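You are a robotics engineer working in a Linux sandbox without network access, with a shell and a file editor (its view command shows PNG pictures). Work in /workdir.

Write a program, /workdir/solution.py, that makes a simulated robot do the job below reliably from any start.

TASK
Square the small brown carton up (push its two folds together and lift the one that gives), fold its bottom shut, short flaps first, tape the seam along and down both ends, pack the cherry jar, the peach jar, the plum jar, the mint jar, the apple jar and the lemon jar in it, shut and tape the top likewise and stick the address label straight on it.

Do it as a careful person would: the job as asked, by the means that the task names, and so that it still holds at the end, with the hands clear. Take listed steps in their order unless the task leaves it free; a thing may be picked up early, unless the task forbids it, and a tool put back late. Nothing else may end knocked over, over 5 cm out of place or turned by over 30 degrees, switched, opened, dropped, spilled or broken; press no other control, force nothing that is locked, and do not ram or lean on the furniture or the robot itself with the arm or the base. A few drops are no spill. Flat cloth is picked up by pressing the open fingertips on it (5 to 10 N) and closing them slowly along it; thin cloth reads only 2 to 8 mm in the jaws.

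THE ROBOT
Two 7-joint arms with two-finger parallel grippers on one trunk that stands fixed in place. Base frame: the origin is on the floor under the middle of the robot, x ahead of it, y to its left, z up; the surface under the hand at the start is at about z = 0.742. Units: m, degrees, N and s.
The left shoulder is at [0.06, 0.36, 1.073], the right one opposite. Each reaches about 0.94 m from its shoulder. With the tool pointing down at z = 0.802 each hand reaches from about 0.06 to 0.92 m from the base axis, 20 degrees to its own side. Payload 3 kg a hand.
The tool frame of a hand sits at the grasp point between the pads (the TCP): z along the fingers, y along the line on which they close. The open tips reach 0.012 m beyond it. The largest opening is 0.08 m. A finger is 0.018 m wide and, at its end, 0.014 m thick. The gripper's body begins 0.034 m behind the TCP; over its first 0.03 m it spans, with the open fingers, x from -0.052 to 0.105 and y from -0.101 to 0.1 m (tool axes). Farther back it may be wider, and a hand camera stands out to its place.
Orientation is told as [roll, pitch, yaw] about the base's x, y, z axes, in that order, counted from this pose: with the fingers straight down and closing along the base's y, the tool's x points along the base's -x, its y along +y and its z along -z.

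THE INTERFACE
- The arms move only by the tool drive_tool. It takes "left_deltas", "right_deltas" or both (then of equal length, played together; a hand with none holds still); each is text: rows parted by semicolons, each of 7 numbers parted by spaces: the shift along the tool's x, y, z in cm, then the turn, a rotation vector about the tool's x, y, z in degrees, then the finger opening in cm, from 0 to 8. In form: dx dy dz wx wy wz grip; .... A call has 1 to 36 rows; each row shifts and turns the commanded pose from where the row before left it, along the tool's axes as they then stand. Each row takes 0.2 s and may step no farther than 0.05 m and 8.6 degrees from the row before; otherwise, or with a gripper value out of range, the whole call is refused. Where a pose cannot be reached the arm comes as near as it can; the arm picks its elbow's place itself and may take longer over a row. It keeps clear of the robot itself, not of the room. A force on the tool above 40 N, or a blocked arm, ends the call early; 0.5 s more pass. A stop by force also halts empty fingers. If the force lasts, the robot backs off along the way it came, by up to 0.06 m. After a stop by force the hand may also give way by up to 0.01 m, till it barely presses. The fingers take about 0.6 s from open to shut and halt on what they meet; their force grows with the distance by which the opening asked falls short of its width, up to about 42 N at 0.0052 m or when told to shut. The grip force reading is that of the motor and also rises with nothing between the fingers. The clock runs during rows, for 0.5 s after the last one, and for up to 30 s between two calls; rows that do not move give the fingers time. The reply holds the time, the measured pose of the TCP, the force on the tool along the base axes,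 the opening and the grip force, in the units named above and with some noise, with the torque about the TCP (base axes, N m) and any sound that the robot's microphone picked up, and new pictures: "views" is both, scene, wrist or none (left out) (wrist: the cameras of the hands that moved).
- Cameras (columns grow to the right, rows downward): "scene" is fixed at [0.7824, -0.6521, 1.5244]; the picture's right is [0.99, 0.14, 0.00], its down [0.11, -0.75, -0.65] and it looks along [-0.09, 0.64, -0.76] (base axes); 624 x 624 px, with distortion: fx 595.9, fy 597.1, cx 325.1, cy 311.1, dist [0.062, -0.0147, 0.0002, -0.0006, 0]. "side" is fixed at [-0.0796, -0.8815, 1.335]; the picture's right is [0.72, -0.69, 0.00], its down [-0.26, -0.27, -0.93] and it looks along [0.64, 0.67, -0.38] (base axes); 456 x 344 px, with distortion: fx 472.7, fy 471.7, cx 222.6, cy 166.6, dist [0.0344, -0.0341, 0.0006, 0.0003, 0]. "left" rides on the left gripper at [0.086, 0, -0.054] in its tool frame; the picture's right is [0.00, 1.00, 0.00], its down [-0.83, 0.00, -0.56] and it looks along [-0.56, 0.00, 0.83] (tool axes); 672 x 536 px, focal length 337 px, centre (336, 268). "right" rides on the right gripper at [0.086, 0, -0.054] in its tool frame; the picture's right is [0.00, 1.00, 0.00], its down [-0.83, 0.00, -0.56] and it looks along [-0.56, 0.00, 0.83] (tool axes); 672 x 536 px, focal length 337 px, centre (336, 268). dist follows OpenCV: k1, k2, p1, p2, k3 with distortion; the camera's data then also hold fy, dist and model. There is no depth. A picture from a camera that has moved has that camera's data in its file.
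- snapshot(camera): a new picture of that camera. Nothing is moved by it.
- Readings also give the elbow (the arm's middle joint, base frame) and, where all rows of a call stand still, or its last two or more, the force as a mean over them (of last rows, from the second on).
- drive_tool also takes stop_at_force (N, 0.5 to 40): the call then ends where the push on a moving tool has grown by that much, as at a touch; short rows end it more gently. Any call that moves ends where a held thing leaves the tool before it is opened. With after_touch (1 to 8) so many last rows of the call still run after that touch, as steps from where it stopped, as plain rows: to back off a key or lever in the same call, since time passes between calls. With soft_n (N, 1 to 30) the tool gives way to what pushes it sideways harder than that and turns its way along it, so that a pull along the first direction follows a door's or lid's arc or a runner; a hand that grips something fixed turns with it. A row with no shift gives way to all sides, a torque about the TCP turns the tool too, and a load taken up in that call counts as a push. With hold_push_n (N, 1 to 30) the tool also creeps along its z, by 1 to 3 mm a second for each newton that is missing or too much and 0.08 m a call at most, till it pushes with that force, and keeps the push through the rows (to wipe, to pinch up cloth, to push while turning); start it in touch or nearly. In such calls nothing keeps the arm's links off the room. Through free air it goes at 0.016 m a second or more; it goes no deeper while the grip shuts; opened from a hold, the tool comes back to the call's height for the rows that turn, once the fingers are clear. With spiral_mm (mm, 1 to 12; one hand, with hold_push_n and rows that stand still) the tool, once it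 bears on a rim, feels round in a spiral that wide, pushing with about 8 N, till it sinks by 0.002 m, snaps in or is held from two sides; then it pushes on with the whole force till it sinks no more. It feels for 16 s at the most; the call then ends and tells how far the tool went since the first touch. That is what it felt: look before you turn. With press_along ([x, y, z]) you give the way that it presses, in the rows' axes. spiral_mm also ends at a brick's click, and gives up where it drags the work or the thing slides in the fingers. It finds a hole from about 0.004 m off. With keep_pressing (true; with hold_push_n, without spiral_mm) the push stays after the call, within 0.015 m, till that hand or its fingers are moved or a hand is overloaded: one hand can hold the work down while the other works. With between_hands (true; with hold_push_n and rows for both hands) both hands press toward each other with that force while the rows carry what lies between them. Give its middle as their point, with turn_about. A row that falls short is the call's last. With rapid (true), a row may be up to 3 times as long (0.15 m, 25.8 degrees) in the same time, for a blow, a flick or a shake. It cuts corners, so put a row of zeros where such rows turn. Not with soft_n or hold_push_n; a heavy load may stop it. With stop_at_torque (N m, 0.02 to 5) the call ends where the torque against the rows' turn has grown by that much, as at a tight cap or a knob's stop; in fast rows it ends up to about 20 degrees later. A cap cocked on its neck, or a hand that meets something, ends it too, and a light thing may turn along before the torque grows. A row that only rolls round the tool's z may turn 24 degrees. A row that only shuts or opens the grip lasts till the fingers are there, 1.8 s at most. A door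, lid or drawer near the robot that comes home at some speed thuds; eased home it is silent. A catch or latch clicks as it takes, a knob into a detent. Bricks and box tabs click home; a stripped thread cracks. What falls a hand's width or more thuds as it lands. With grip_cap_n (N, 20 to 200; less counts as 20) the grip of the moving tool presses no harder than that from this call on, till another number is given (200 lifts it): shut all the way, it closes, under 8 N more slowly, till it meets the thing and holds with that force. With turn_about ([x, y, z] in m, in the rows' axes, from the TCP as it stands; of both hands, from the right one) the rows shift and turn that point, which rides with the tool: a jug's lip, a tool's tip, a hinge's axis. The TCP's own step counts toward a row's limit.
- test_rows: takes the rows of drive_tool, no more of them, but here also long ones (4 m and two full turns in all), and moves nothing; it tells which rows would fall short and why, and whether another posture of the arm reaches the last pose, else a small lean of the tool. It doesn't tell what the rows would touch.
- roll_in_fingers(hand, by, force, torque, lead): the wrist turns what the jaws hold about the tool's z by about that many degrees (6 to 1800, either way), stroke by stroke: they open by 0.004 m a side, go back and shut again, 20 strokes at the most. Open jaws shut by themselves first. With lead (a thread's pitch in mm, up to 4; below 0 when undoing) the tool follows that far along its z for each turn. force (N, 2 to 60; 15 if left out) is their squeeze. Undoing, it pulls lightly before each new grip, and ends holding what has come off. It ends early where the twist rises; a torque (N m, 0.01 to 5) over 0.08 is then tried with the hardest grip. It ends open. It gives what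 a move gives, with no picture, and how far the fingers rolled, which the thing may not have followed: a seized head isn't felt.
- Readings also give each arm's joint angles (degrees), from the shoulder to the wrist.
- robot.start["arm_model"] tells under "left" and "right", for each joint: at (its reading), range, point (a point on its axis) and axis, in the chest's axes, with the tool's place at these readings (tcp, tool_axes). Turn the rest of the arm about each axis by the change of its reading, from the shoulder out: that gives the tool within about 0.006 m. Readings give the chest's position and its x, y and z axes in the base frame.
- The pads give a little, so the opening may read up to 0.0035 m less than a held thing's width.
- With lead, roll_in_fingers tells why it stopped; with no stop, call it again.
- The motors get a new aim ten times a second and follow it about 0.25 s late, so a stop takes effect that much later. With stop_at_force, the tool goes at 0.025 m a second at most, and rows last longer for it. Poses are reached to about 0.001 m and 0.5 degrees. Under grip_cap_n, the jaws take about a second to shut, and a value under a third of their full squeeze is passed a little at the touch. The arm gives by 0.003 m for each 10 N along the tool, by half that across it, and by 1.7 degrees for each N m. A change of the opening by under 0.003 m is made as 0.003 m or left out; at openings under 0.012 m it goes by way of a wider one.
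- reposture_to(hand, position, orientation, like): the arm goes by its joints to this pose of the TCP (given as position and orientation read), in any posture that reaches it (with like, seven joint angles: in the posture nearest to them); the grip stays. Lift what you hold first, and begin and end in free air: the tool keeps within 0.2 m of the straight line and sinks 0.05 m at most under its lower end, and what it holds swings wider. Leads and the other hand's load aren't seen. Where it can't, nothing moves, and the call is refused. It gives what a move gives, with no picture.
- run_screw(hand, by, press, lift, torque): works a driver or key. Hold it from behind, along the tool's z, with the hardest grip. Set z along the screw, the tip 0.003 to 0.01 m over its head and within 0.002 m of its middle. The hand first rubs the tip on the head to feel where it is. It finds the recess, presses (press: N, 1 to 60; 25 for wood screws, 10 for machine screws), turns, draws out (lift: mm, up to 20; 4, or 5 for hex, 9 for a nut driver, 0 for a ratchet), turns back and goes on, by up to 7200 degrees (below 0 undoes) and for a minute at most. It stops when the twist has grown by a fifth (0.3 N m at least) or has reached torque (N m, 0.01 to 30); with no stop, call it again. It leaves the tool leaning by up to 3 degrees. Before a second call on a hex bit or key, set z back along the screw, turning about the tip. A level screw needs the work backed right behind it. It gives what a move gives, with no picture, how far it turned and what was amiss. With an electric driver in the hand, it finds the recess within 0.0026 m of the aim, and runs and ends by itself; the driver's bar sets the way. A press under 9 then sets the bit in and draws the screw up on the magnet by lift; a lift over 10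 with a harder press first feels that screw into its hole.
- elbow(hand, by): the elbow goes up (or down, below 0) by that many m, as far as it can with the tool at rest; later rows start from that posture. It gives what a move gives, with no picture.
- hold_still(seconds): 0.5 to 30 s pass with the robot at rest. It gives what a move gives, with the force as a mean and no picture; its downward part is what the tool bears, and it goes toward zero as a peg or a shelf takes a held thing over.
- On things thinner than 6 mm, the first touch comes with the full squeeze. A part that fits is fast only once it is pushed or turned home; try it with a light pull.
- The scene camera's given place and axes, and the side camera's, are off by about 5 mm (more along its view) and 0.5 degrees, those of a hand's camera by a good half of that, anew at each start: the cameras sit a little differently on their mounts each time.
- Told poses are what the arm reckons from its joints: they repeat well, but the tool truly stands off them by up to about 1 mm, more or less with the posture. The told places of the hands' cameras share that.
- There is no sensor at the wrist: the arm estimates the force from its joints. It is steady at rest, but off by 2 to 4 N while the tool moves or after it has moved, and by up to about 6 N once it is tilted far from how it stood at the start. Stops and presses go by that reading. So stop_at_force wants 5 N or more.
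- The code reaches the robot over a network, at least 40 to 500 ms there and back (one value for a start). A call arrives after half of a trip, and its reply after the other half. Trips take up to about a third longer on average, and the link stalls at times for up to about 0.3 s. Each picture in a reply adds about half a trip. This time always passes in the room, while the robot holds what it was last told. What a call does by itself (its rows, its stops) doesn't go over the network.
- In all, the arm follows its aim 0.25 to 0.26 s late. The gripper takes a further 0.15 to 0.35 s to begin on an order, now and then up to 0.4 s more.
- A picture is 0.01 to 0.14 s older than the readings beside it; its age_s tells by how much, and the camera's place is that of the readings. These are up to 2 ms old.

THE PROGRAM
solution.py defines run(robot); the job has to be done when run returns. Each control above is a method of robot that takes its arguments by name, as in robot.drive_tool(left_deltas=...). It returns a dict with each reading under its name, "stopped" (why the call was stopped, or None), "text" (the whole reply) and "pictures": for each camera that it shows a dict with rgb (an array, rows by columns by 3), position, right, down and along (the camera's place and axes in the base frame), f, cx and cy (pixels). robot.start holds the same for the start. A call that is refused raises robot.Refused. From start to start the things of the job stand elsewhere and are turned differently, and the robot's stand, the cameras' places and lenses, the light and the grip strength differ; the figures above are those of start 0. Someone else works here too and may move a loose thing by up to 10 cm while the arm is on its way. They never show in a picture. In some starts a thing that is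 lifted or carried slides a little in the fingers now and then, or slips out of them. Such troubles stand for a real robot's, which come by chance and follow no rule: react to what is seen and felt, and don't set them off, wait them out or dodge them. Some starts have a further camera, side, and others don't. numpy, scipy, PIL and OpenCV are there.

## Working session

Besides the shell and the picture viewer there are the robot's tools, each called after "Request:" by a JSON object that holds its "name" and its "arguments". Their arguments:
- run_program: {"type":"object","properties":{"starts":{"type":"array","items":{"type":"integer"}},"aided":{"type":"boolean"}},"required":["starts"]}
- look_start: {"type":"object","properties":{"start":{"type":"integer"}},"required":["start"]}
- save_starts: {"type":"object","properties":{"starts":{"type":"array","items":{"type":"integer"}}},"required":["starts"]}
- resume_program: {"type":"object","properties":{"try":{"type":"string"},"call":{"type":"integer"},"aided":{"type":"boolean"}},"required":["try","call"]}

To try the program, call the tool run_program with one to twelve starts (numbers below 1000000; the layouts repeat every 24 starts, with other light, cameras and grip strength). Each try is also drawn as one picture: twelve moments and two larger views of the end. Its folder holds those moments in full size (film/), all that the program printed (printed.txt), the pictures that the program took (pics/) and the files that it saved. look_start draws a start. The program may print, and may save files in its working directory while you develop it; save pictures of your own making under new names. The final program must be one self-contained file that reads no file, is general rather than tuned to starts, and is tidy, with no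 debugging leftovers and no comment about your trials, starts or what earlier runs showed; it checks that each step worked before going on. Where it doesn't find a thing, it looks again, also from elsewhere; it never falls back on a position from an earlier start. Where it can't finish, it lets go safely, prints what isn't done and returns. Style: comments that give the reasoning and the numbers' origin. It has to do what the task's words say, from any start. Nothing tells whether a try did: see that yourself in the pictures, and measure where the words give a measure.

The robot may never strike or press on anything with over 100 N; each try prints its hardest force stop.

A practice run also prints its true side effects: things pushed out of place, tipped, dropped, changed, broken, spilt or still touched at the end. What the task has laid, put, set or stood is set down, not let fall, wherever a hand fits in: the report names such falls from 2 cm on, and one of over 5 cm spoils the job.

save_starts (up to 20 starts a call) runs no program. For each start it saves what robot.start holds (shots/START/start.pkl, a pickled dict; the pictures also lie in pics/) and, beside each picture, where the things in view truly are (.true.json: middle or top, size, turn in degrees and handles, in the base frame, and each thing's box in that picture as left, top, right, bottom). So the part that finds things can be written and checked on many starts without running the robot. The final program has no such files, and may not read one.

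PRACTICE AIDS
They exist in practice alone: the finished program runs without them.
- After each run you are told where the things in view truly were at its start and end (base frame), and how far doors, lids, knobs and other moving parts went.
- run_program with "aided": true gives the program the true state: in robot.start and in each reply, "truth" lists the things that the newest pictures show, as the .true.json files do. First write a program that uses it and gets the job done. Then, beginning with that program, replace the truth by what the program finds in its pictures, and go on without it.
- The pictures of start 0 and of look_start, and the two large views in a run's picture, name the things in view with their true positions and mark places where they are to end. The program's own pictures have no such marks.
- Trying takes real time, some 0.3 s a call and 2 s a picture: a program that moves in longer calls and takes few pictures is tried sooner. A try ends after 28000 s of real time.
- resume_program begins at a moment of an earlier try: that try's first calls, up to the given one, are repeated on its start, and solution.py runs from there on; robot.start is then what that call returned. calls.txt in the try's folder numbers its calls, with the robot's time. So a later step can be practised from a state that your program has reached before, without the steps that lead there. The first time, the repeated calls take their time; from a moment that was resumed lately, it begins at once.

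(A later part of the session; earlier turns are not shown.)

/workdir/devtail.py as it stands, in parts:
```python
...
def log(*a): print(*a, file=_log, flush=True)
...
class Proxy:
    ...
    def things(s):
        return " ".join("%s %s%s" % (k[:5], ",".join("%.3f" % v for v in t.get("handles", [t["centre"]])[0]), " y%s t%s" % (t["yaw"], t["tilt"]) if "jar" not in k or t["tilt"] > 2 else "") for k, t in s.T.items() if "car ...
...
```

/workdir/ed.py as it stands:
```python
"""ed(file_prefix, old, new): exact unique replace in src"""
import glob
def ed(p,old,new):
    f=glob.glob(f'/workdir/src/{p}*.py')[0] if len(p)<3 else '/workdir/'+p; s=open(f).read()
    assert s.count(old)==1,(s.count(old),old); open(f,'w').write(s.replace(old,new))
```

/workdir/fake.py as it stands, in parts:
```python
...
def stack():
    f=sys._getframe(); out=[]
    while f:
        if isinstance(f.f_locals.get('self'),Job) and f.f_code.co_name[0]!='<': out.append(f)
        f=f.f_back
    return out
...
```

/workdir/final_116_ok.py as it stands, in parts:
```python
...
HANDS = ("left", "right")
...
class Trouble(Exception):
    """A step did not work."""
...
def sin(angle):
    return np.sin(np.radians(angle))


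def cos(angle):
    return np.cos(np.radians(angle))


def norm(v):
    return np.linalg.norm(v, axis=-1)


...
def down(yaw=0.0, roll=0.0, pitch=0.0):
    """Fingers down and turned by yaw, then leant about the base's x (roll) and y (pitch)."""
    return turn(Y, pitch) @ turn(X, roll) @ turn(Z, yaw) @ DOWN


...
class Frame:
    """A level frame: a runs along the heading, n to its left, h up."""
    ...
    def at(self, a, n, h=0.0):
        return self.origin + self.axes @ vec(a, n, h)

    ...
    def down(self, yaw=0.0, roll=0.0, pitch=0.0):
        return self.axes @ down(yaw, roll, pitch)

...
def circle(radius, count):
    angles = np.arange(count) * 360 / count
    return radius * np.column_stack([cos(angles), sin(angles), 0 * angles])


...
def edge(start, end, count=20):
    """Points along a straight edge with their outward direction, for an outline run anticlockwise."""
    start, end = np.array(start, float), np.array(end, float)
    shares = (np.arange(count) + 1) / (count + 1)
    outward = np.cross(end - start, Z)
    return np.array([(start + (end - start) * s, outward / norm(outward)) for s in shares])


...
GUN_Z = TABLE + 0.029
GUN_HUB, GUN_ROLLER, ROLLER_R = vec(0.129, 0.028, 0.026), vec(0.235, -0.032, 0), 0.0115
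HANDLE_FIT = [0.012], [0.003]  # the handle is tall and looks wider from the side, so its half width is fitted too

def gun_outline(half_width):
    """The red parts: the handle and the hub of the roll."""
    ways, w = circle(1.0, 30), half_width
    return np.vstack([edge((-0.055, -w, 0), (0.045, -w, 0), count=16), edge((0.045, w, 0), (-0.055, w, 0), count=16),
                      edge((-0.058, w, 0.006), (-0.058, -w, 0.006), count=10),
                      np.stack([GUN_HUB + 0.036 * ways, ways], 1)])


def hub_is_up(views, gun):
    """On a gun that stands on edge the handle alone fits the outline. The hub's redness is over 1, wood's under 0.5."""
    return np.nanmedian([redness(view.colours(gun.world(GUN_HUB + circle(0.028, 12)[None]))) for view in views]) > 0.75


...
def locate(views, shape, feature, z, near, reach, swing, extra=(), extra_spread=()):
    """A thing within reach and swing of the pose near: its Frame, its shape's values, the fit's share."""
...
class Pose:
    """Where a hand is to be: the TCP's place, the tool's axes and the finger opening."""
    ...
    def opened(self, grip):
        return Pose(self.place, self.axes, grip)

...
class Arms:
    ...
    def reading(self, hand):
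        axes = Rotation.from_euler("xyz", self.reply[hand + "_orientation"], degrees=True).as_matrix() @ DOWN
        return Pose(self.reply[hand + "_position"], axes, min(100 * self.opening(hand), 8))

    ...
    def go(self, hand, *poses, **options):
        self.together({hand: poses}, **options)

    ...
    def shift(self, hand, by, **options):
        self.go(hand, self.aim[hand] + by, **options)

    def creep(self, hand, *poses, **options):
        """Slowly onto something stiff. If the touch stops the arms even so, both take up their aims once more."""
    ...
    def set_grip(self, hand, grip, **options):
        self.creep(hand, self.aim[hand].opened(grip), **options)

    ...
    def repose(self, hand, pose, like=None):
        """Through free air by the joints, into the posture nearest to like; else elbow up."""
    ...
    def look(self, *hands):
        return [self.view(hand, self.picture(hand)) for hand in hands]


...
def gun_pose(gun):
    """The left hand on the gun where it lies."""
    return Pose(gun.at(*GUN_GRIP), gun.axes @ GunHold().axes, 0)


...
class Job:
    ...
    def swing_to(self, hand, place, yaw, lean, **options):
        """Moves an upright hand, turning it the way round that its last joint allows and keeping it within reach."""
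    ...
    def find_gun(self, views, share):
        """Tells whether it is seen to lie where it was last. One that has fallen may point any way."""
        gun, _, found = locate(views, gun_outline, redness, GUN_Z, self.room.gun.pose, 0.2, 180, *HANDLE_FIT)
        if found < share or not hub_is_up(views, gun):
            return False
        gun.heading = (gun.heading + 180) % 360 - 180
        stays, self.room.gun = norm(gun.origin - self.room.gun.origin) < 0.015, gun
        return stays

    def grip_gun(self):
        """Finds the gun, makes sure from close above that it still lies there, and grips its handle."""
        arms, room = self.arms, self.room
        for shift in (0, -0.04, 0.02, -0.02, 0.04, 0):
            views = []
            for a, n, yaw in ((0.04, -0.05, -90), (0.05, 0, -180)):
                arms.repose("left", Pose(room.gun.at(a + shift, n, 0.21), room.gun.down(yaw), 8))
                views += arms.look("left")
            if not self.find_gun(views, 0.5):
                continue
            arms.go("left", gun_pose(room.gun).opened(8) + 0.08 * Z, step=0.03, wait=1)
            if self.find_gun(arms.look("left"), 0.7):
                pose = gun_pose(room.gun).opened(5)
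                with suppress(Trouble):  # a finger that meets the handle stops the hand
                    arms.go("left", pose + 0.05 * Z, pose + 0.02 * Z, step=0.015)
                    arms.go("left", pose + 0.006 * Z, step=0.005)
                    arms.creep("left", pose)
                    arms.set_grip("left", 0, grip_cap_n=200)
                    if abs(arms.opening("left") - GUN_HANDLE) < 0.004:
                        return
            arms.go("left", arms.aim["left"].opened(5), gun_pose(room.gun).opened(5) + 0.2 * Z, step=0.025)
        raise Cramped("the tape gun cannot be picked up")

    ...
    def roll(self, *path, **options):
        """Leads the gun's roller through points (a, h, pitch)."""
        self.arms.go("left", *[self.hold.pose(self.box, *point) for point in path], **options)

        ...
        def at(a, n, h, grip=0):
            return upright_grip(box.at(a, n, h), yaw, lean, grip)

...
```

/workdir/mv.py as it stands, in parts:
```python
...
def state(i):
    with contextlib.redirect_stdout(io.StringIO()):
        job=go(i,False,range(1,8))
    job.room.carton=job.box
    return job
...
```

View /workdir/v/m.png

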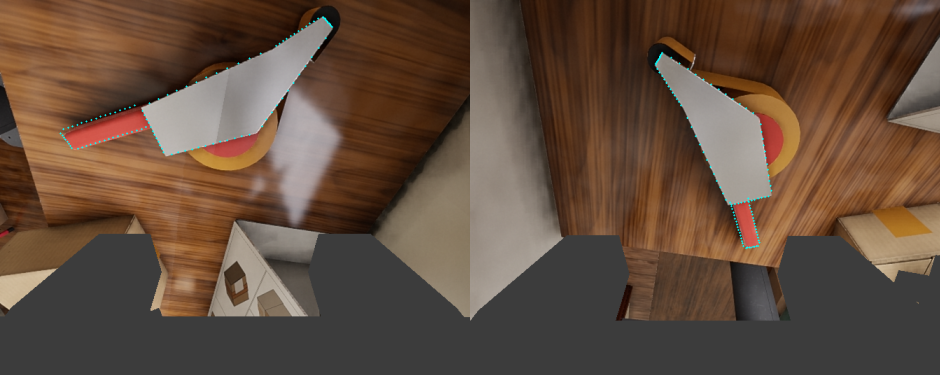

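```bash
cd /workdir; cat > /tmp/e.py <<'E'
from ed import ed
ed('b','''def gun_outline(half_width):
    """The red parts: the handle and the hub of the roll."""
    ways, w = circle(1.0, 30), half_width
    return np.vstack([edge((-0.055, -w, 0), (0.045, -w, 0), count=16), edge((0.045, w, 0), (-0.055, w, 0), count=16),
                      edge((-0.058, w, 0.006), (-0.058, -w, 0.006), count=10),
                      np.stack([GUN_HUB + 0.036 * ways, ways], 1)])
''','''def handle_outline(half_width):
    w = half_width
    return np.vstack([edge((-0.055, -w, 0), (0.045, -w, 0), count=16), edge((0.045, w, 0), (-0.055, w, 0), count=16),
                      edge((-0.058, w, 0.006), (-0.058, -w, 0.006), count=10)])


def gun_outline(half_width):
    """The red parts: the handle and the hub of the roll."""
    ways = circle(1.0, 30)
    return np.vstack([handle_outline(half_width), np.stack([GUN_HUB + 0.036 * ways, ways], 1)])


def plate_outline():
    """The grey plate of a gun that lies upside down. It then tips back on its hub by 3 degrees."""
    corners = [(a, n, 0.024 + a * sin(3)) for a, n in ((0.055, -0.038), (0.16, -0.038), (0.238, 0.032),
                                                       (0.231, 0.042), (0.189, 0.031), (0.055, 0.017))]
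    return np.vstack([edge(corners[i - 1], corners[i], count) for i, count in enumerate((9, 17, 17, 2, 7, 22))])
''')
ed('f','''        """Tells whether it is seen to lie where it was last. One that has fallen may point any way."""
        gun, _, found = locate(views, gun_outline, redness, GUN_Z, self.room.gun.pose, 0.2, 180, *HANDLE_FIT)
        if found < share or not hub_is_up(views, gun):
            return False
        gun.heading = (gun.heading + 180) % 360 - 180
        stays, self.room.gun = norm(gun.origin - self.room.gun.origin) < 0.015, gun
        return stays
''','''        """Tells whether it is seen to lie hub up. One that has fallen may point any way."""
        gun, _, found = locate(views, gun_outline, redness, GUN_Z, self.room.gun.pose, 0.2, 180, *HANDLE_FIT)
        if found < share or not hub_is_up(views, gun):
            return False
        self.room.gun = gun
        return True

    def right_gun(self, views):
        """A gun that has fallen may lie upside down, or stand on its handle and roller with its plate to the left."""
        arms, near = self.arms, self.room.gun.pose
        gun, _, share = locate(views, plate_outline, greyness, GUN_Z, near, 0.2, 180)
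        if share > 0.6:
            return self.turn_gun_over(gun)
        gun, _, share = locate(views, handle_outline, redness, GUN_Z - 0.01, near, 0.2, 90, [0.016], [0.003])
        if share > 0.6:  # a fist against the top of its roll tips it onto the plate, and passes over a lying gun
            start, end = (Pose(gun.at(0.115, n, 0.075), gun.down(-180, 0, -15), 0) for n in (-0.06, 0.025))
            arms.repose("left", start + 0.1 * Z)
            arms.go("left", start + 0.09 * Z, start + 0.06 * Z, start, end, end + 0.1 * Z, step=0.008)
            arms.set_grip("left", 8)
            self.room.gun = Frame(*gun.at(0, 0.03)[:2], gun.heading, GUN_Z)

    def turn_gun_over(self, gun):
        """Lifts it by the end of its handle till it hangs in the fingers, and lays it down by its other face."""
        arms, home, length = self.arms, self.gun_home, 0.285  # from the fingers to its nose
        yaw = 180 * (cos(gun.heading - 135) > cos(45))  # the last joint does not get round to 135 degrees

        def laying(pitch):
            """The hand goes round the nose till that can slide. Its lean brings the hanging gun past the vertical."""
            place = home.at(max(length * (cos(35) - cos(pitch)), 0) - 0.04, 0, length * sin(pitch) * cos(20) ** 0)
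            return Pose(place, home.down(yaw - 180, 0, -min(pitch, 50)), 0)

        pose = Pose(gun.at(-0.04, 0, -0.006), gun.down(yaw), 6)
        arms.repose("left", pose + 0.12 * Z)
        arms.go("left", pose + 0.06 * Z, pose + 0.02 * Z, step=0.015)
        arms.creep("left", pose)
        arms.set_grip("left", 0, grip_cap_n=200)
        arms.shift("left", (length + 0.04) * Z + 0.08 * gun.along, step=0.012)
        self.swing_to("left", home.at(0.05, 0, length + 0.04), home.heading + yaw - 180, 0, step=0.02)
        arms.go("left", laying(85) + 0.04 * Z, step=0.02, swing=4)
        arms.go("left", *map(laying, range(85, 0, -5)), step=0.01)
        arms.creep("left", laying(0))
        arms.set_grip("left", 6)
        arms.go("left", laying(0).opened(6) + 0.05 * Z, laying(0).opened(8) + 0.2 * Z)
        self.room.gun = home
''')
ed('f',' * cos(20) ** 0','')
ed('f','''            views = []
            for a, n, yaw in ((0.04, -0.05, -90), (0.05, 0, -180)):
                arms.repose("left", Pose(room.gun.at(a + shift, n, 0.21), room.gun.down(yaw), 8))
                views += arms.look("left")
            if not self.find_gun(views, 0.5):
                continue
            arms.go("left", gun_pose(room.gun).opened(8) + 0.08 * Z, step=0.03, wait=1)
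            if self.find_gun(arms.look("left"), 0.7):
''','''            views, last = [], room.gun
            for a, n, yaw in ((0.04, -0.05, -90), (0.05, 0, -180)):
                arms.repose("left", Pose(last.at(a + shift, n, 0.21), last.down(yaw), 8))
                views += arms.look("left")
            if not self.find_gun(views, 0.5) and self.gun_home:
                self.right_gun(views)
                continue
            if room.gun is last or norm(room.gun.origin - last.origin) > 0.015:
                continue
            last = room.gun
            arms.go("left", gun_pose(last).opened(8) + 0.08 * Z, step=0.03, wait=1)
            if self.find_gun(arms.look("left"), 0.7) and norm(room.gun.origin - last.origin) < 0.015:
''')
E
cp -r src src_116; python3 /tmp/e.py; awk 'length>120' src/*.py; cat > exp.py <<'E'
arms.reply=P.r.start
for h in HANDS: arms.aim[h]=arms.reading(h).opened(0 if h=="right" else 8)
job.box=Frame(0.623,0.0285,22.7,job.box.origin[2])
job.gun_home=job.room.gun; log("home",job.gun_home.pose)
job.room.gun=Frame(*arms.aim["left"].place[:2],job.gun_home.heading,GUN_Z)
log(P.state()); log(P.things())
job.grip_gun()
log(P.state()); log(P.things())
raise Trouble("exp done")
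E
TRACE=turn_gun EXP=exp.py ./mk 10 105_start183:10; grep -n "carry_gun\|grip_gun" runs/106_start183/log.txt | head -12 | cut -c1-80; sed -n 503,508p runs/106_start183/calls.txt
```

```text
('105_start183', 10) resume call 466
3:467 grip_gun:1528 RP |l 0.762,0.328,0.981 lag 0.0,0.0,0.4 F -2,-1,-0 g79.8/0 q
4:469 grip_gun:1528 RP |l 0.760,0.379,0.981 lag -0.0,0.4,-0.2 F -1,-3,1 g79.8/0 
6:471 grip_gun:1532  |l 0.762,0.378,0.840 lag -0.3,-0.1,0.2 F -2,-1,1 g79.8/0 q-
8:473 grip_gun:1536  |l 0.763,0.378,0.780 lag -0.3,0.0,0.3 F -2,-2,0 g49.6/0 q-3
9:474 grip_gun:1537  |l 0.763,0.378,0.766 lag -0.4,0.1,0.2 F -1,-2,-0 g49.6/0 q-
10:475 grip_gun:1538  |l 0.763,0.379,0.760 lag -0.2,0.6,0.0 F -1,-2,0 g49.6/0 q-
11:476 grip_gun:1539  |l 0.763,0.378,0.760 lag -0.6,0.0,0.4 F -2,-1,1 g22.0/28 q
13:478 carry_gun:1557  |l 0.764,0.378,0.782 lag 0.5,0.2,2.3 F -2,-2,2 g25.2/0 q-
14:479 carry_gun:1558  |l 0.763,0.378,0.960 lag -0.3,-0.2,0.3 F -1,-1,-2 g22.0/2
15:480 carry_gun:1559 RP |l 0.620,0.277,1.100 lag -0.3,0.1,-0.1 F 1,-2,-4 g22.0/
27:492 grip_gun:1528 RP |l 0.764,0.327,0.981 lag -0.1,-0.2,-0.1 F -1,-0,1 g49.9/
28:494 grip_gun:1528 RP |l 0.763,0.379,0.981 lag -0.1,0.7,0.2 F -1,-2,1 g49.9/0 
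503 862.7 s drive_tool
504 865.2 s drive_tool
505 867.2 s drive_tool
506 868.7 s drive_tool
507 871.5 s reposture_to
508 871.6 s snapshot
```

Request:
{"name": "resume_program", "arguments": {"try": "106_start183", "call": 506, "aided": true}}

```text
start 183: the program ran to its end; ended at 947 s after 40 calls; force stops 0; side effects: gift carton back top is still touched; gift carton front top is still touched; gift gun is still touched; picture: runs/117_start183/film.png
truly, at the start (base frame, m): small brown carton middle [0.716, 0.075, 0.744], turned -98.0 degrees; cherry jar middle [0.644, 0.244, 0.77], turned -100.0 degrees; small brown carton inside top [0.677, 0.08, 0.82], turned -98.0 degrees; peach jar middle [0.715, 0.25, 0.77], turned -105.0 degrees; plum jar middle [0.807, 0.245, 0.77], turned -125.0 degrees; mint jar middle [0.658, -0.206, 0.77], turned 28.0 degrees; apple jar middle [0.616, -0.326, 0.77], turned 69.0 degrees; lemon jar middle [0.793, -0.223, 0.77], turned -15.0 degrees; address label middle [0.76, -0.345, 0.817], turned -90.0 degrees; small brown carton left bottom flap middle [0.642, 0.116, 0.75], turned to 0.0 degrees (shut 90.0, open 0.0); small brown carton right bottom flap middle [0.611, -0.092, 0.746], turned to -0.0 degrees (shut 90.0, open 0.0); small brown carton left wall middle [0.721, 0.104, 0.75], turned to 2.0 degrees (shut 90.0, open 0.0); small brown carton right wall middle [0.691, -0.104, 0.746], turned to 2.0 degrees (shut 90.0, open 0.0); small brown carton front bottom flap middle [0.633, 0.087, 0.744], turned to 0.0 degrees (shut 90.0, open 0.0); small brown carton back bottom flap middle [0.612, -0.062, 0.753], turned to 0.0 degrees (shut 90.0, open 0.0); small brown carton back wall middle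 [0.695, -0.074, 0.753], turned to 178.0 degrees (shut 90.0, open 0.0)
truly, at the end (base frame, m): small brown carton middle [0.654, -0.042, 0.789], turned -157.0 degrees; cherry jar middle [0.635, 0.002, 0.773], turned -79.0 degrees; small brown carton inside top [0.624, 0.029, 0.75], turned -157.0 degrees; peach jar middle [0.615, 0.053, 0.773], turned -123.0 degrees; plum jar middle [0.653, 0.093, 0.777], turned -56.0 degrees; mint jar middle [0.676, 0.033, 0.777], turned 22.0 degrees; lemon jar middle [0.574, 0.021, 0.777], turned 119.0 degrees; address label middle [0.76, -0.345, 0.817], turned -90.0 degrees; small brown carton left top flap middle [0.687, 0.055, 0.831], turned to 90.0 degrees (shut 90.0, open 0.0); small brown carton front top flap middle [0.639, -0.007, 0.835], turned to 90.3 degrees (shut 90.0, open 0.0); small brown carton back top flap middle [0.608, 0.064, 0.835], turned to 90.3 degrees (shut 90.0, open 0.0); red tape gun middle [0.806, 0.406, 0.771], turned 13.0 degrees; small brown carton left wall middle [0.722, 0.07, 0.789], turned to 89.3 degrees (shut 90.0, open 0.0); small brown carton back wall middle [0.593, 0.099, 0.789], turned to 90.7 degrees (shut 90.0, open 0.0); small brown carton left bottom flap middle [0.687, 0.055, 0.747], turned to 89.7 degrees (shut 90.0, open 0.0); small brown carton front bottom flap middle [0.639, -0.007, 0.744], turned to 90.0 degrees (shut 90.0, open 0.0)
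truly, parts that move: small brown carton left bottom flap turns from 90 (shut) to 0 (open) degrees: 0 at the start, 0 to 109.4 on the way, 89.7 at the end; small brown carton right bottom flap turns from 90 (shut) to 0 (open) degrees: -0 at the start, -0 to 109.3 on the way, 89.7 at the end; small brown carton left wall turns from 90 (shut) to 0 (open) degrees: 2 at the start, 2 to 135 on the way, 89.3 at the end; small brown carton right wall turns from 90 (shut) to 0 (open) degrees: 2 at the start, 2 to 135 on the way, 89.3 at the end; small brown carton front bottom flap turns from 90 (shut) to 0 (open) degrees: 0 at the start, -147.1 to 90.3 on the way, 90 at the end; small brown carton back bottom flap turns from 90 (shut) to 0 (open) degrees: 0 at the start, -150.9 to 90.3 on the way, 90 at the end; small brown carton back wall turns from 90 (shut) to 0 (open) degrees: 178 at the start, 45 to 178 on the way, 90.7 at the end; small brown carton left top flap turns from 90 (shut) to 0 (open) degrees: 0 at the start, -1.1 to 103 on the way, 90 at the end
```

```bash
cd /workdir; ./L 117_start183 | cut -c1-210
```

```text
resumed from 105_start183 10
home [ 0.7117  0.3679 12.7849]
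TRUTH box 0.6225 0.0285 0.7890 psi 22.8 GUN [0.802, 0.406, 0.771] [0.715, 0.369, 0.771] y13.0 t0 age 57
cherr 0.634,0.002,0.773 peach 0.615,0.053,0.773 plum  0.652,0.093,0.777 mint  0.675,0.033,0.777 apple 0.598,-0.039,0.777 lemon 0.574,0.021,0.777 addre 0.760,-0.345,0.817 y-90.0 t0 red t 0.715,0.369,0.771 y13.0 
468 grip_gun:1604 RP |l 0.811,0.337,0.981 lag -0.9,0.3,-0.1 F -0,-1,1 g80.0/0 q1,43,1,67,-0,69,-75 
470 grip_gun:1604 RP |l 0.810,0.387,0.982 lag -0.8,0.1,0.5 F 0,-0,1 g80.0/0 q-3,43,2,68,-2,69,-168 
  LOC find_gun:1554 gun_outline 0.6906 0.2858 30.0 [0.011] share 0.57
  LOC right_gun:1563 plate_outline 0.6884 0.2850 30.3 [] share 1.00
472 turn_gun_over:1585 RP |l 0.653,0.265,0.885 lag -0.8,-0.0,-0.1 F -1,-2,0 g80.0/0 q19,24,-10,116,6,40,35 
        TRUTH box 0.6230 0.0285 0.7890 psi 22.7 GUN [0.802, 0.406, 0.771] [0.715, 0.369, 0.771] y13.0 t0 age 63
474 turn_gun_over:1586  |l 0.654,0.265,0.786 lag -0.2,0.1,0.6 F -1,-2,1 g60.0/0 q17,36,-8,115,9,30,34 
        TRUTH box 0.6230 0.0285 0.7890 psi 22.7 GUN [0.802, 0.406, 0.771] [0.715, 0.369, 0.771] y13.0 t0 age 65
476 turn_gun_over:1587  |l 0.653,0.265,0.765 lag -0.7,0.3,0.1 F -1,-2,2 g60.0/0 q17,38,-7,114,9,28,33 
        TRUTH box 0.6230 0.0285 0.7890 psi 22.7 GUN [0.802, 0.406, 0.771] [0.715, 0.369, 0.771] y13.0 t0 age 67
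478 turn_gun_over:1588  |l 0.654,0.266,0.765 lag 0.2,0.8,0.4 F -0,-1,2 g22.0/27 q16,38,-7,114,10,28,33 
        TRUTH box 0.6230 0.0285 0.7890 psi 22.7 GUN [0.802, 0.406, 0.771] [0.715, 0.369, 0.771] y13.0 t0 age 69
480 turn_gun_over:1589  |l 0.725,0.306,1.090 lag 1.9,0.8,0.0 F -0,-2,-2 g22.0/28 q14,21,-11,88,4,72,32 
        TRUTH box 0.6230 0.0285 0.7890 psi 22.7 GUN [0.802, 0.406, 0.771] [0.715, 0.369, 0.771] y13.0 t0 age 71
482 swing_to:1291  |l 0.762,0.380,1.096 lag 1.7,1.1,-0.3 F -1,-1,-3 g22.0/28 q-11,29,13,75,-6,76,-165 
483 turn_gun_over:1591  |l 0.878,0.406,1.095 lag 1.8,0.9,0.2 F -1,0,-5 g22.0/28 q-2,32,-2,89,-27,12,-147 
        TRUTH box 0.6230 0.0285 0.7890 psi 22.7 GUN [0.802, 0.406, 0.771] [0.715, 0.369, 0.771] y13.0 t0 age 74
485 turn_gun_over:1592  |l 0.673,0.360,0.921 lag 0.7,0.8,0.6 F 0,-2,2 g22.0/28 q12,18,-17,131,-38,-0,-132 
        TRUTH box 0.6230 0.0285 0.7890 psi 22.7 GUN [0.802, 0.406, 0.771] [0.715, 0.369, 0.771] y13.0 t0 age 76
487 turn_gun_over:1592  |l 0.673,0.359,0.795 lag 0.8,0.4,-0.6 F 0,-3,1 g22.0/27 q-11,35,11,115,-16,26,-156 
        TRUTH box 0.6230 0.0285 0.7890 psi 22.7 GUN [0.802, 0.406, 0.771] [0.715, 0.369, 0.771] y13.0 t0 age 78
489 turn_gun_over:1593  |l 0.673,0.360,0.771 lag 0.3,0.8,0.1 F -2,-1,0 g22.0/29 q-11,39,11,111,-14,31,-158 
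        TRUTH box 0.6230 0.0285 0.7890 psi 22.7 GUN [0.802, 0.406, 0.771] [0.715, 0.369, 0.771] y13.0 t0 age 80
491 turn_gun_over:1594  |l 0.673,0.360,0.771 lag -0.1,0.7,-0.4 F -1,-0,1 g60.0/0 q-11,39,11,111,-14,31,-158 
        TRUTH box 0.6230 0.0285 0.7890 psi 22.7 GUN [0.802, 0.406, 0.771] [0.715, 0.369, 0.771] y13.0 t0 age 82
493 turn_gun_over:1595  |l 0.673,0.360,0.971 lag 0.1,0.6,-0.0 F -2,1,-0 g80.0/0 q-16,18,18,111,-6,52,-163 
        TRUTH box 0.6230 0.0285 0.7890 psi 22.7 GUN [0.802, 0.406, 0.771] [0.715, 0.369, 0.771] y13.0 t0 age 84
495 grip_gun:1604 RP |l 0.723,0.320,0.981 lag -0.0,0.4,0.2 F -1,-2,1 g80.0/0 q2,25,1,98,-0,57,-74 
497 grip_gun:1604 RP |l 0.722,0.370,0.981 lag 0.1,-0.2,0.3 F -0,-1,0 g80.0/0 q-8,25,9,98,-5,57,-165 
  LOC find_gun:1554 gun_outline 0.7164 0.3682 12.2 [0.011] share 0.86
499 grip_gun:1612  |l 0.765,0.379,0.840 lag -0.1,-0.1,-0.1 F -2,-1,-1 g80.0/0 q-4,39,3,103,-12,22,-160 
  LOC find_gun:1554 gun_outline 0.7173 0.3684 12.5 [0.012] share 0.96
501 grip_gun:1616  |l 0.766,0.379,0.780 lag 0.2,0.1,0.1 F -1,-1,1 g49.9/0 q-4,47,2,100,-13,17,-158 
502 grip_gun:1617  |l 0.766,0.379,0.766 lag 0.3,0.2,0.5 F -1,0,-1 g49.9/0 q-3,48,1,99,-14,16,-157 
503 grip_gun:1618  |l 0.766,0.379,0.761 lag -0.0,0.0,0.6 F -0,-1,0 g49.9/0 q-2,49,0,99,-12,16,-159 
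504 grip_gun:1619  |l 0.766,0.379,0.761 lag -0.3,0.0,0.9 F 1,-1,2 g22.0/28 q-2,49,0,99,-12,16,-159 
TRUTH box 0.6230 0.0285 0.7890 psi 22.7 GUN [0.806, 0.406, 0.771] [0.719, 0.368, 0.771] y13.0 t0 age 0
cherr 0.635,0.002,0.773 peach 0.615,0.053,0.773 plum  0.653,0.093,0.777 mint  0.676,0.033,0.777 apple 0.599,-0.039,0.777 lemon 0.574,0.021,0.777 addre 0.760,-0.345,0.817 y-90.0 t0 red t 0.719,0.368,0.771 y13.0 
== TROUBLE exp done ['<module>:9']
    TRUTH box 0.6230 0.0285 0.7890 psi 22.7 GUN [0.806, 0.406, 0.771] [0.719, 0.368, 0.771] y13.0 t0 age 0
    cherr 0.635,0.002,0.773 peach 0.615,0.053,0.773 plum  0.653,0.093,0.777 mint  0.676,0.033,0.777 apple 0.599,-0.039,0.777 lemon 0.574,0.021,0.777 addre 0.760,-0.345,0.817 y-90.0 t0 red t 0.719,0.368,0.771 y1
```

```bash
cd /workdir && ls && wc -l src/*.py && cat mk && cat exp.py && awk 'length>120' src/*.py | head
```

```text
C
D
L
__pycache__
crop.py
devtail.py
ed.py
exp.py
exp_fall.py
exp_fall2.py
exp_shove.py
exp_shove2.py
fake.py
final_085.py
final_089.py
final_098.py
final_105.py
final_110.py
final_116.py
final_116_ok.py
fk
kin.py
lg
lib0.py
lib1.py
lib2.py
log.txt
mk
mont.py
mv.py
pics
plan.py
pre.py
rp
runs
shots
sim.py
solution.py
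src
src_083
src_098
src_102
src_116
start0
su.py
t1.py
t2.py
tr.py
v
vdev.py
vt.py
   107 src/a_base.py
   400 src/b_see.py
   211 src/c_arms.py
   126 src/d_room.py
   141 src/e_poses.py
  1044 src/f_job.py
  2029 total
#!/usr/bin/env python3
"""mk final | mk LAST [folder:step ...]   env: TRACE, LETGO, EXP=file"""
import sys,glob,pickle,os
src=''.join(open(f).read() for f in sorted(glob.glob('/workdir/src/*.py')))
if sys.argv[1]!='final':
    res=[(a.split(':')[0],int(a.split(':')[1])) for a in sys.argv[2:]]; E=os.environ
    src+=open('/workdir/devtail.py').read()+f'\nLAST={int(sys.argv[1])}\nRESUME={res}\nLET_GO={bool(E.get("LETGO"))}\nTRACE={E.get("TRACE","")!r}\nEXP={open(E["EXP"]).read() if "EXP" in E else ""!r}\n'
    for r in res: print(r,'resume call',pickle.load(open('/workdir/runs/%s/ck%d.pkl'%r,'rb'))['n'])
compile(src,'solution.py','exec'); open('/workdir/solution.py','w').write(src)
arms.reply=P.r.start
for h in HANDS: arms.aim[h]=arms.reading(h).opened(0 if h=="right" else 8)
job.box=Frame(0.623,0.0285,22.7,job.box.origin[2])
job.gun_home=job.room.gun; log("home",job.gun_home.pose)
job.room.gun=Frame(*arms.aim["left"].place[:2],job.gun_home.heading,GUN_Z)
log(P.state()); log(P.things())
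job.grip_gun()
log(P.state()); log(P.things())
raise Trouble("exp done")
```

```bash
cd /workdir && diff -r src_116 src
```

```text
diff -r src_116/b_see.py src/b_see.py
319a320,325
> def handle_outline(half_width):
>     w = half_width
>     return np.vstack([edge((-0.055, -w, 0), (0.045, -w, 0), count=16), edge((0.045, w, 0), (-0.055, w, 0), count=16),
>                       edge((-0.058, w, 0.006), (-0.058, -w, 0.006), count=10)])
> 
> 
322,325c328,336
<     ways, w = circle(1.0, 30), half_width
<     return np.vstack([edge((-0.055, -w, 0), (0.045, -w, 0), count=16), edge((0.045, w, 0), (-0.055, w, 0), count=16),
<                       edge((-0.058, w, 0.006), (-0.058, -w, 0.006), count=10),
<                       np.stack([GUN_HUB + 0.036 * ways, ways], 1)])
---
>     ways = circle(1.0, 30)
>     return np.vstack([handle_outline(half_width), np.stack([GUN_HUB + 0.036 * ways, ways], 1)])
> 
> 
> def plate_outline():
>     """The grey plate of a gun that lies upside down. It then tips back on its hub by 3 degrees."""
>     corners = [(a, n, 0.024 + a * sin(3)) for a, n in ((0.055, -0.038), (0.16, -0.038), (0.238, 0.032),
>                                                        (0.231, 0.042), (0.189, 0.031), (0.055, 0.017))]
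>     return np.vstack([edge(corners[i - 1], corners[i], count) for i, count in enumerate((9, 17, 17, 2, 7, 22))])
diff -r src_116/f_job.py src/f_job.py
568c568
<         """Tells whether it is seen to lie where it was last. One that has fallen may point any way."""
---
>         """Tells whether it is seen to lie hub up. One that has fallen may point any way."""
572,574c572,611
<         gun.heading = (gun.heading + 180) % 360 - 180
<         stays, self.room.gun = norm(gun.origin - self.room.gun.origin) < 0.015, gun
<         return stays
---
>         self.room.gun = gun
>         return True
> 
>     def right_gun(self, views):
>         """A gun that has fallen may lie upside down, or stand on its handle and roller with its plate to the left."""
>         arms, near = self.arms, self.room.gun.pose
>         gun, _, share = locate(views, plate_outline, greyness, GUN_Z, near, 0.2, 180)
>         if share > 0.6:
>             return self.turn_gun_over(gun)
>         gun, _, share = locate(views, handle_outline, redness, GUN_Z - 0.01, near, 0.2, 90, [0.016], [0.003])
>         if share > 0.6:  # a fist against the top of its roll tips it onto the plate, and passes over a lying gun
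>             start, end = (Pose(gun.at(0.115, n, 0.075), gun.down(-180, 0, -15), 0) for n in (-0.06, 0.025))
>             arms.repose("left", start + 0.1 * Z)
>             arms.go("left", start + 0.09 * Z, start + 0.06 * Z, start, end, end + 0.1 * Z, step=0.008)
>             arms.set_grip("left", 8)
>             self.room.gun = Frame(*gun.at(0, 0.03)[:2], gun.heading, GUN_Z)
> 
>     def turn_gun_over(self, gun):
>         """Lifts it by the end of its handle till it hangs in the fingers, and lays it down by its other face."""
>         arms, home, length = self.arms, self.gun_home, 0.285  # from the fingers to its nose
>         yaw = 180 * (cos(gun.heading - 135) > cos(45))  # the last joint does not get round to 135 degrees
> 
>         def laying(pitch):
>             """The hand goes round the nose till that can slide. Its lean brings the hanging gun past the vertical."""
>             place = home.at(max(length * (cos(35) - cos(pitch)), 0) - 0.04, 0, length * sin(pitch))
>             return Pose(place, home.down(yaw - 180, 0, -min(pitch, 50)), 0)
> 
>         pose = Pose(gun.at(-0.04, 0, -0.006), gun.down(yaw), 6)
>         arms.repose("left", pose + 0.12 * Z)
>         arms.go("left", pose + 0.06 * Z, pose + 0.02 * Z, step=0.015)
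>         arms.creep("left", pose)
>         arms.set_grip("left", 0, grip_cap_n=200)
>         arms.shift("left", (length + 0.04) * Z + 0.08 * gun.along, step=0.012)
>         self.swing_to("left", home.at(0.05, 0, length + 0.04), home.heading + yaw - 180, 0, step=0.02)
>         arms.go("left", laying(85) + 0.04 * Z, step=0.02, swing=4)
>         arms.go("left", *map(laying, range(85, 0, -5)), step=0.01)
>         arms.creep("left", laying(0))
>         arms.set_grip("left", 6)
>         arms.go("left", laying(0).opened(6) + 0.05 * Z, laying(0).opened(8) + 0.2 * Z)
>         self.room.gun = home
580c617
<             views = []
---
>             views, last = [], room.gun
582c619
<                 arms.repose("left", Pose(room.gun.at(a + shift, n, 0.21), room.gun.down(yaw), 8))
---
>                 arms.repose("left", Pose(last.at(a + shift, n, 0.21), last.down(yaw), 8))
584c621,624
<             if not self.find_gun(views, 0.5):
---
>             if not self.find_gun(views, 0.5) and self.gun_home:
>                 self.right_gun(views)
>                 continue
>             if room.gun is last or norm(room.gun.origin - last.origin) > 0.015:
586,587c626,628
<             arms.go("left", gun_pose(room.gun).opened(8) + 0.08 * Z, step=0.03, wait=1)
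<             if self.find_gun(arms.look("left"), 0.7):
---
>             last = room.gun
>             arms.go("left", gun_pose(last).opened(8) + 0.08 * Z, step=0.03, wait=1)
>             if self.find_gun(arms.look("left"), 0.7) and norm(room.gun.origin - last.origin) < 0.015:
```

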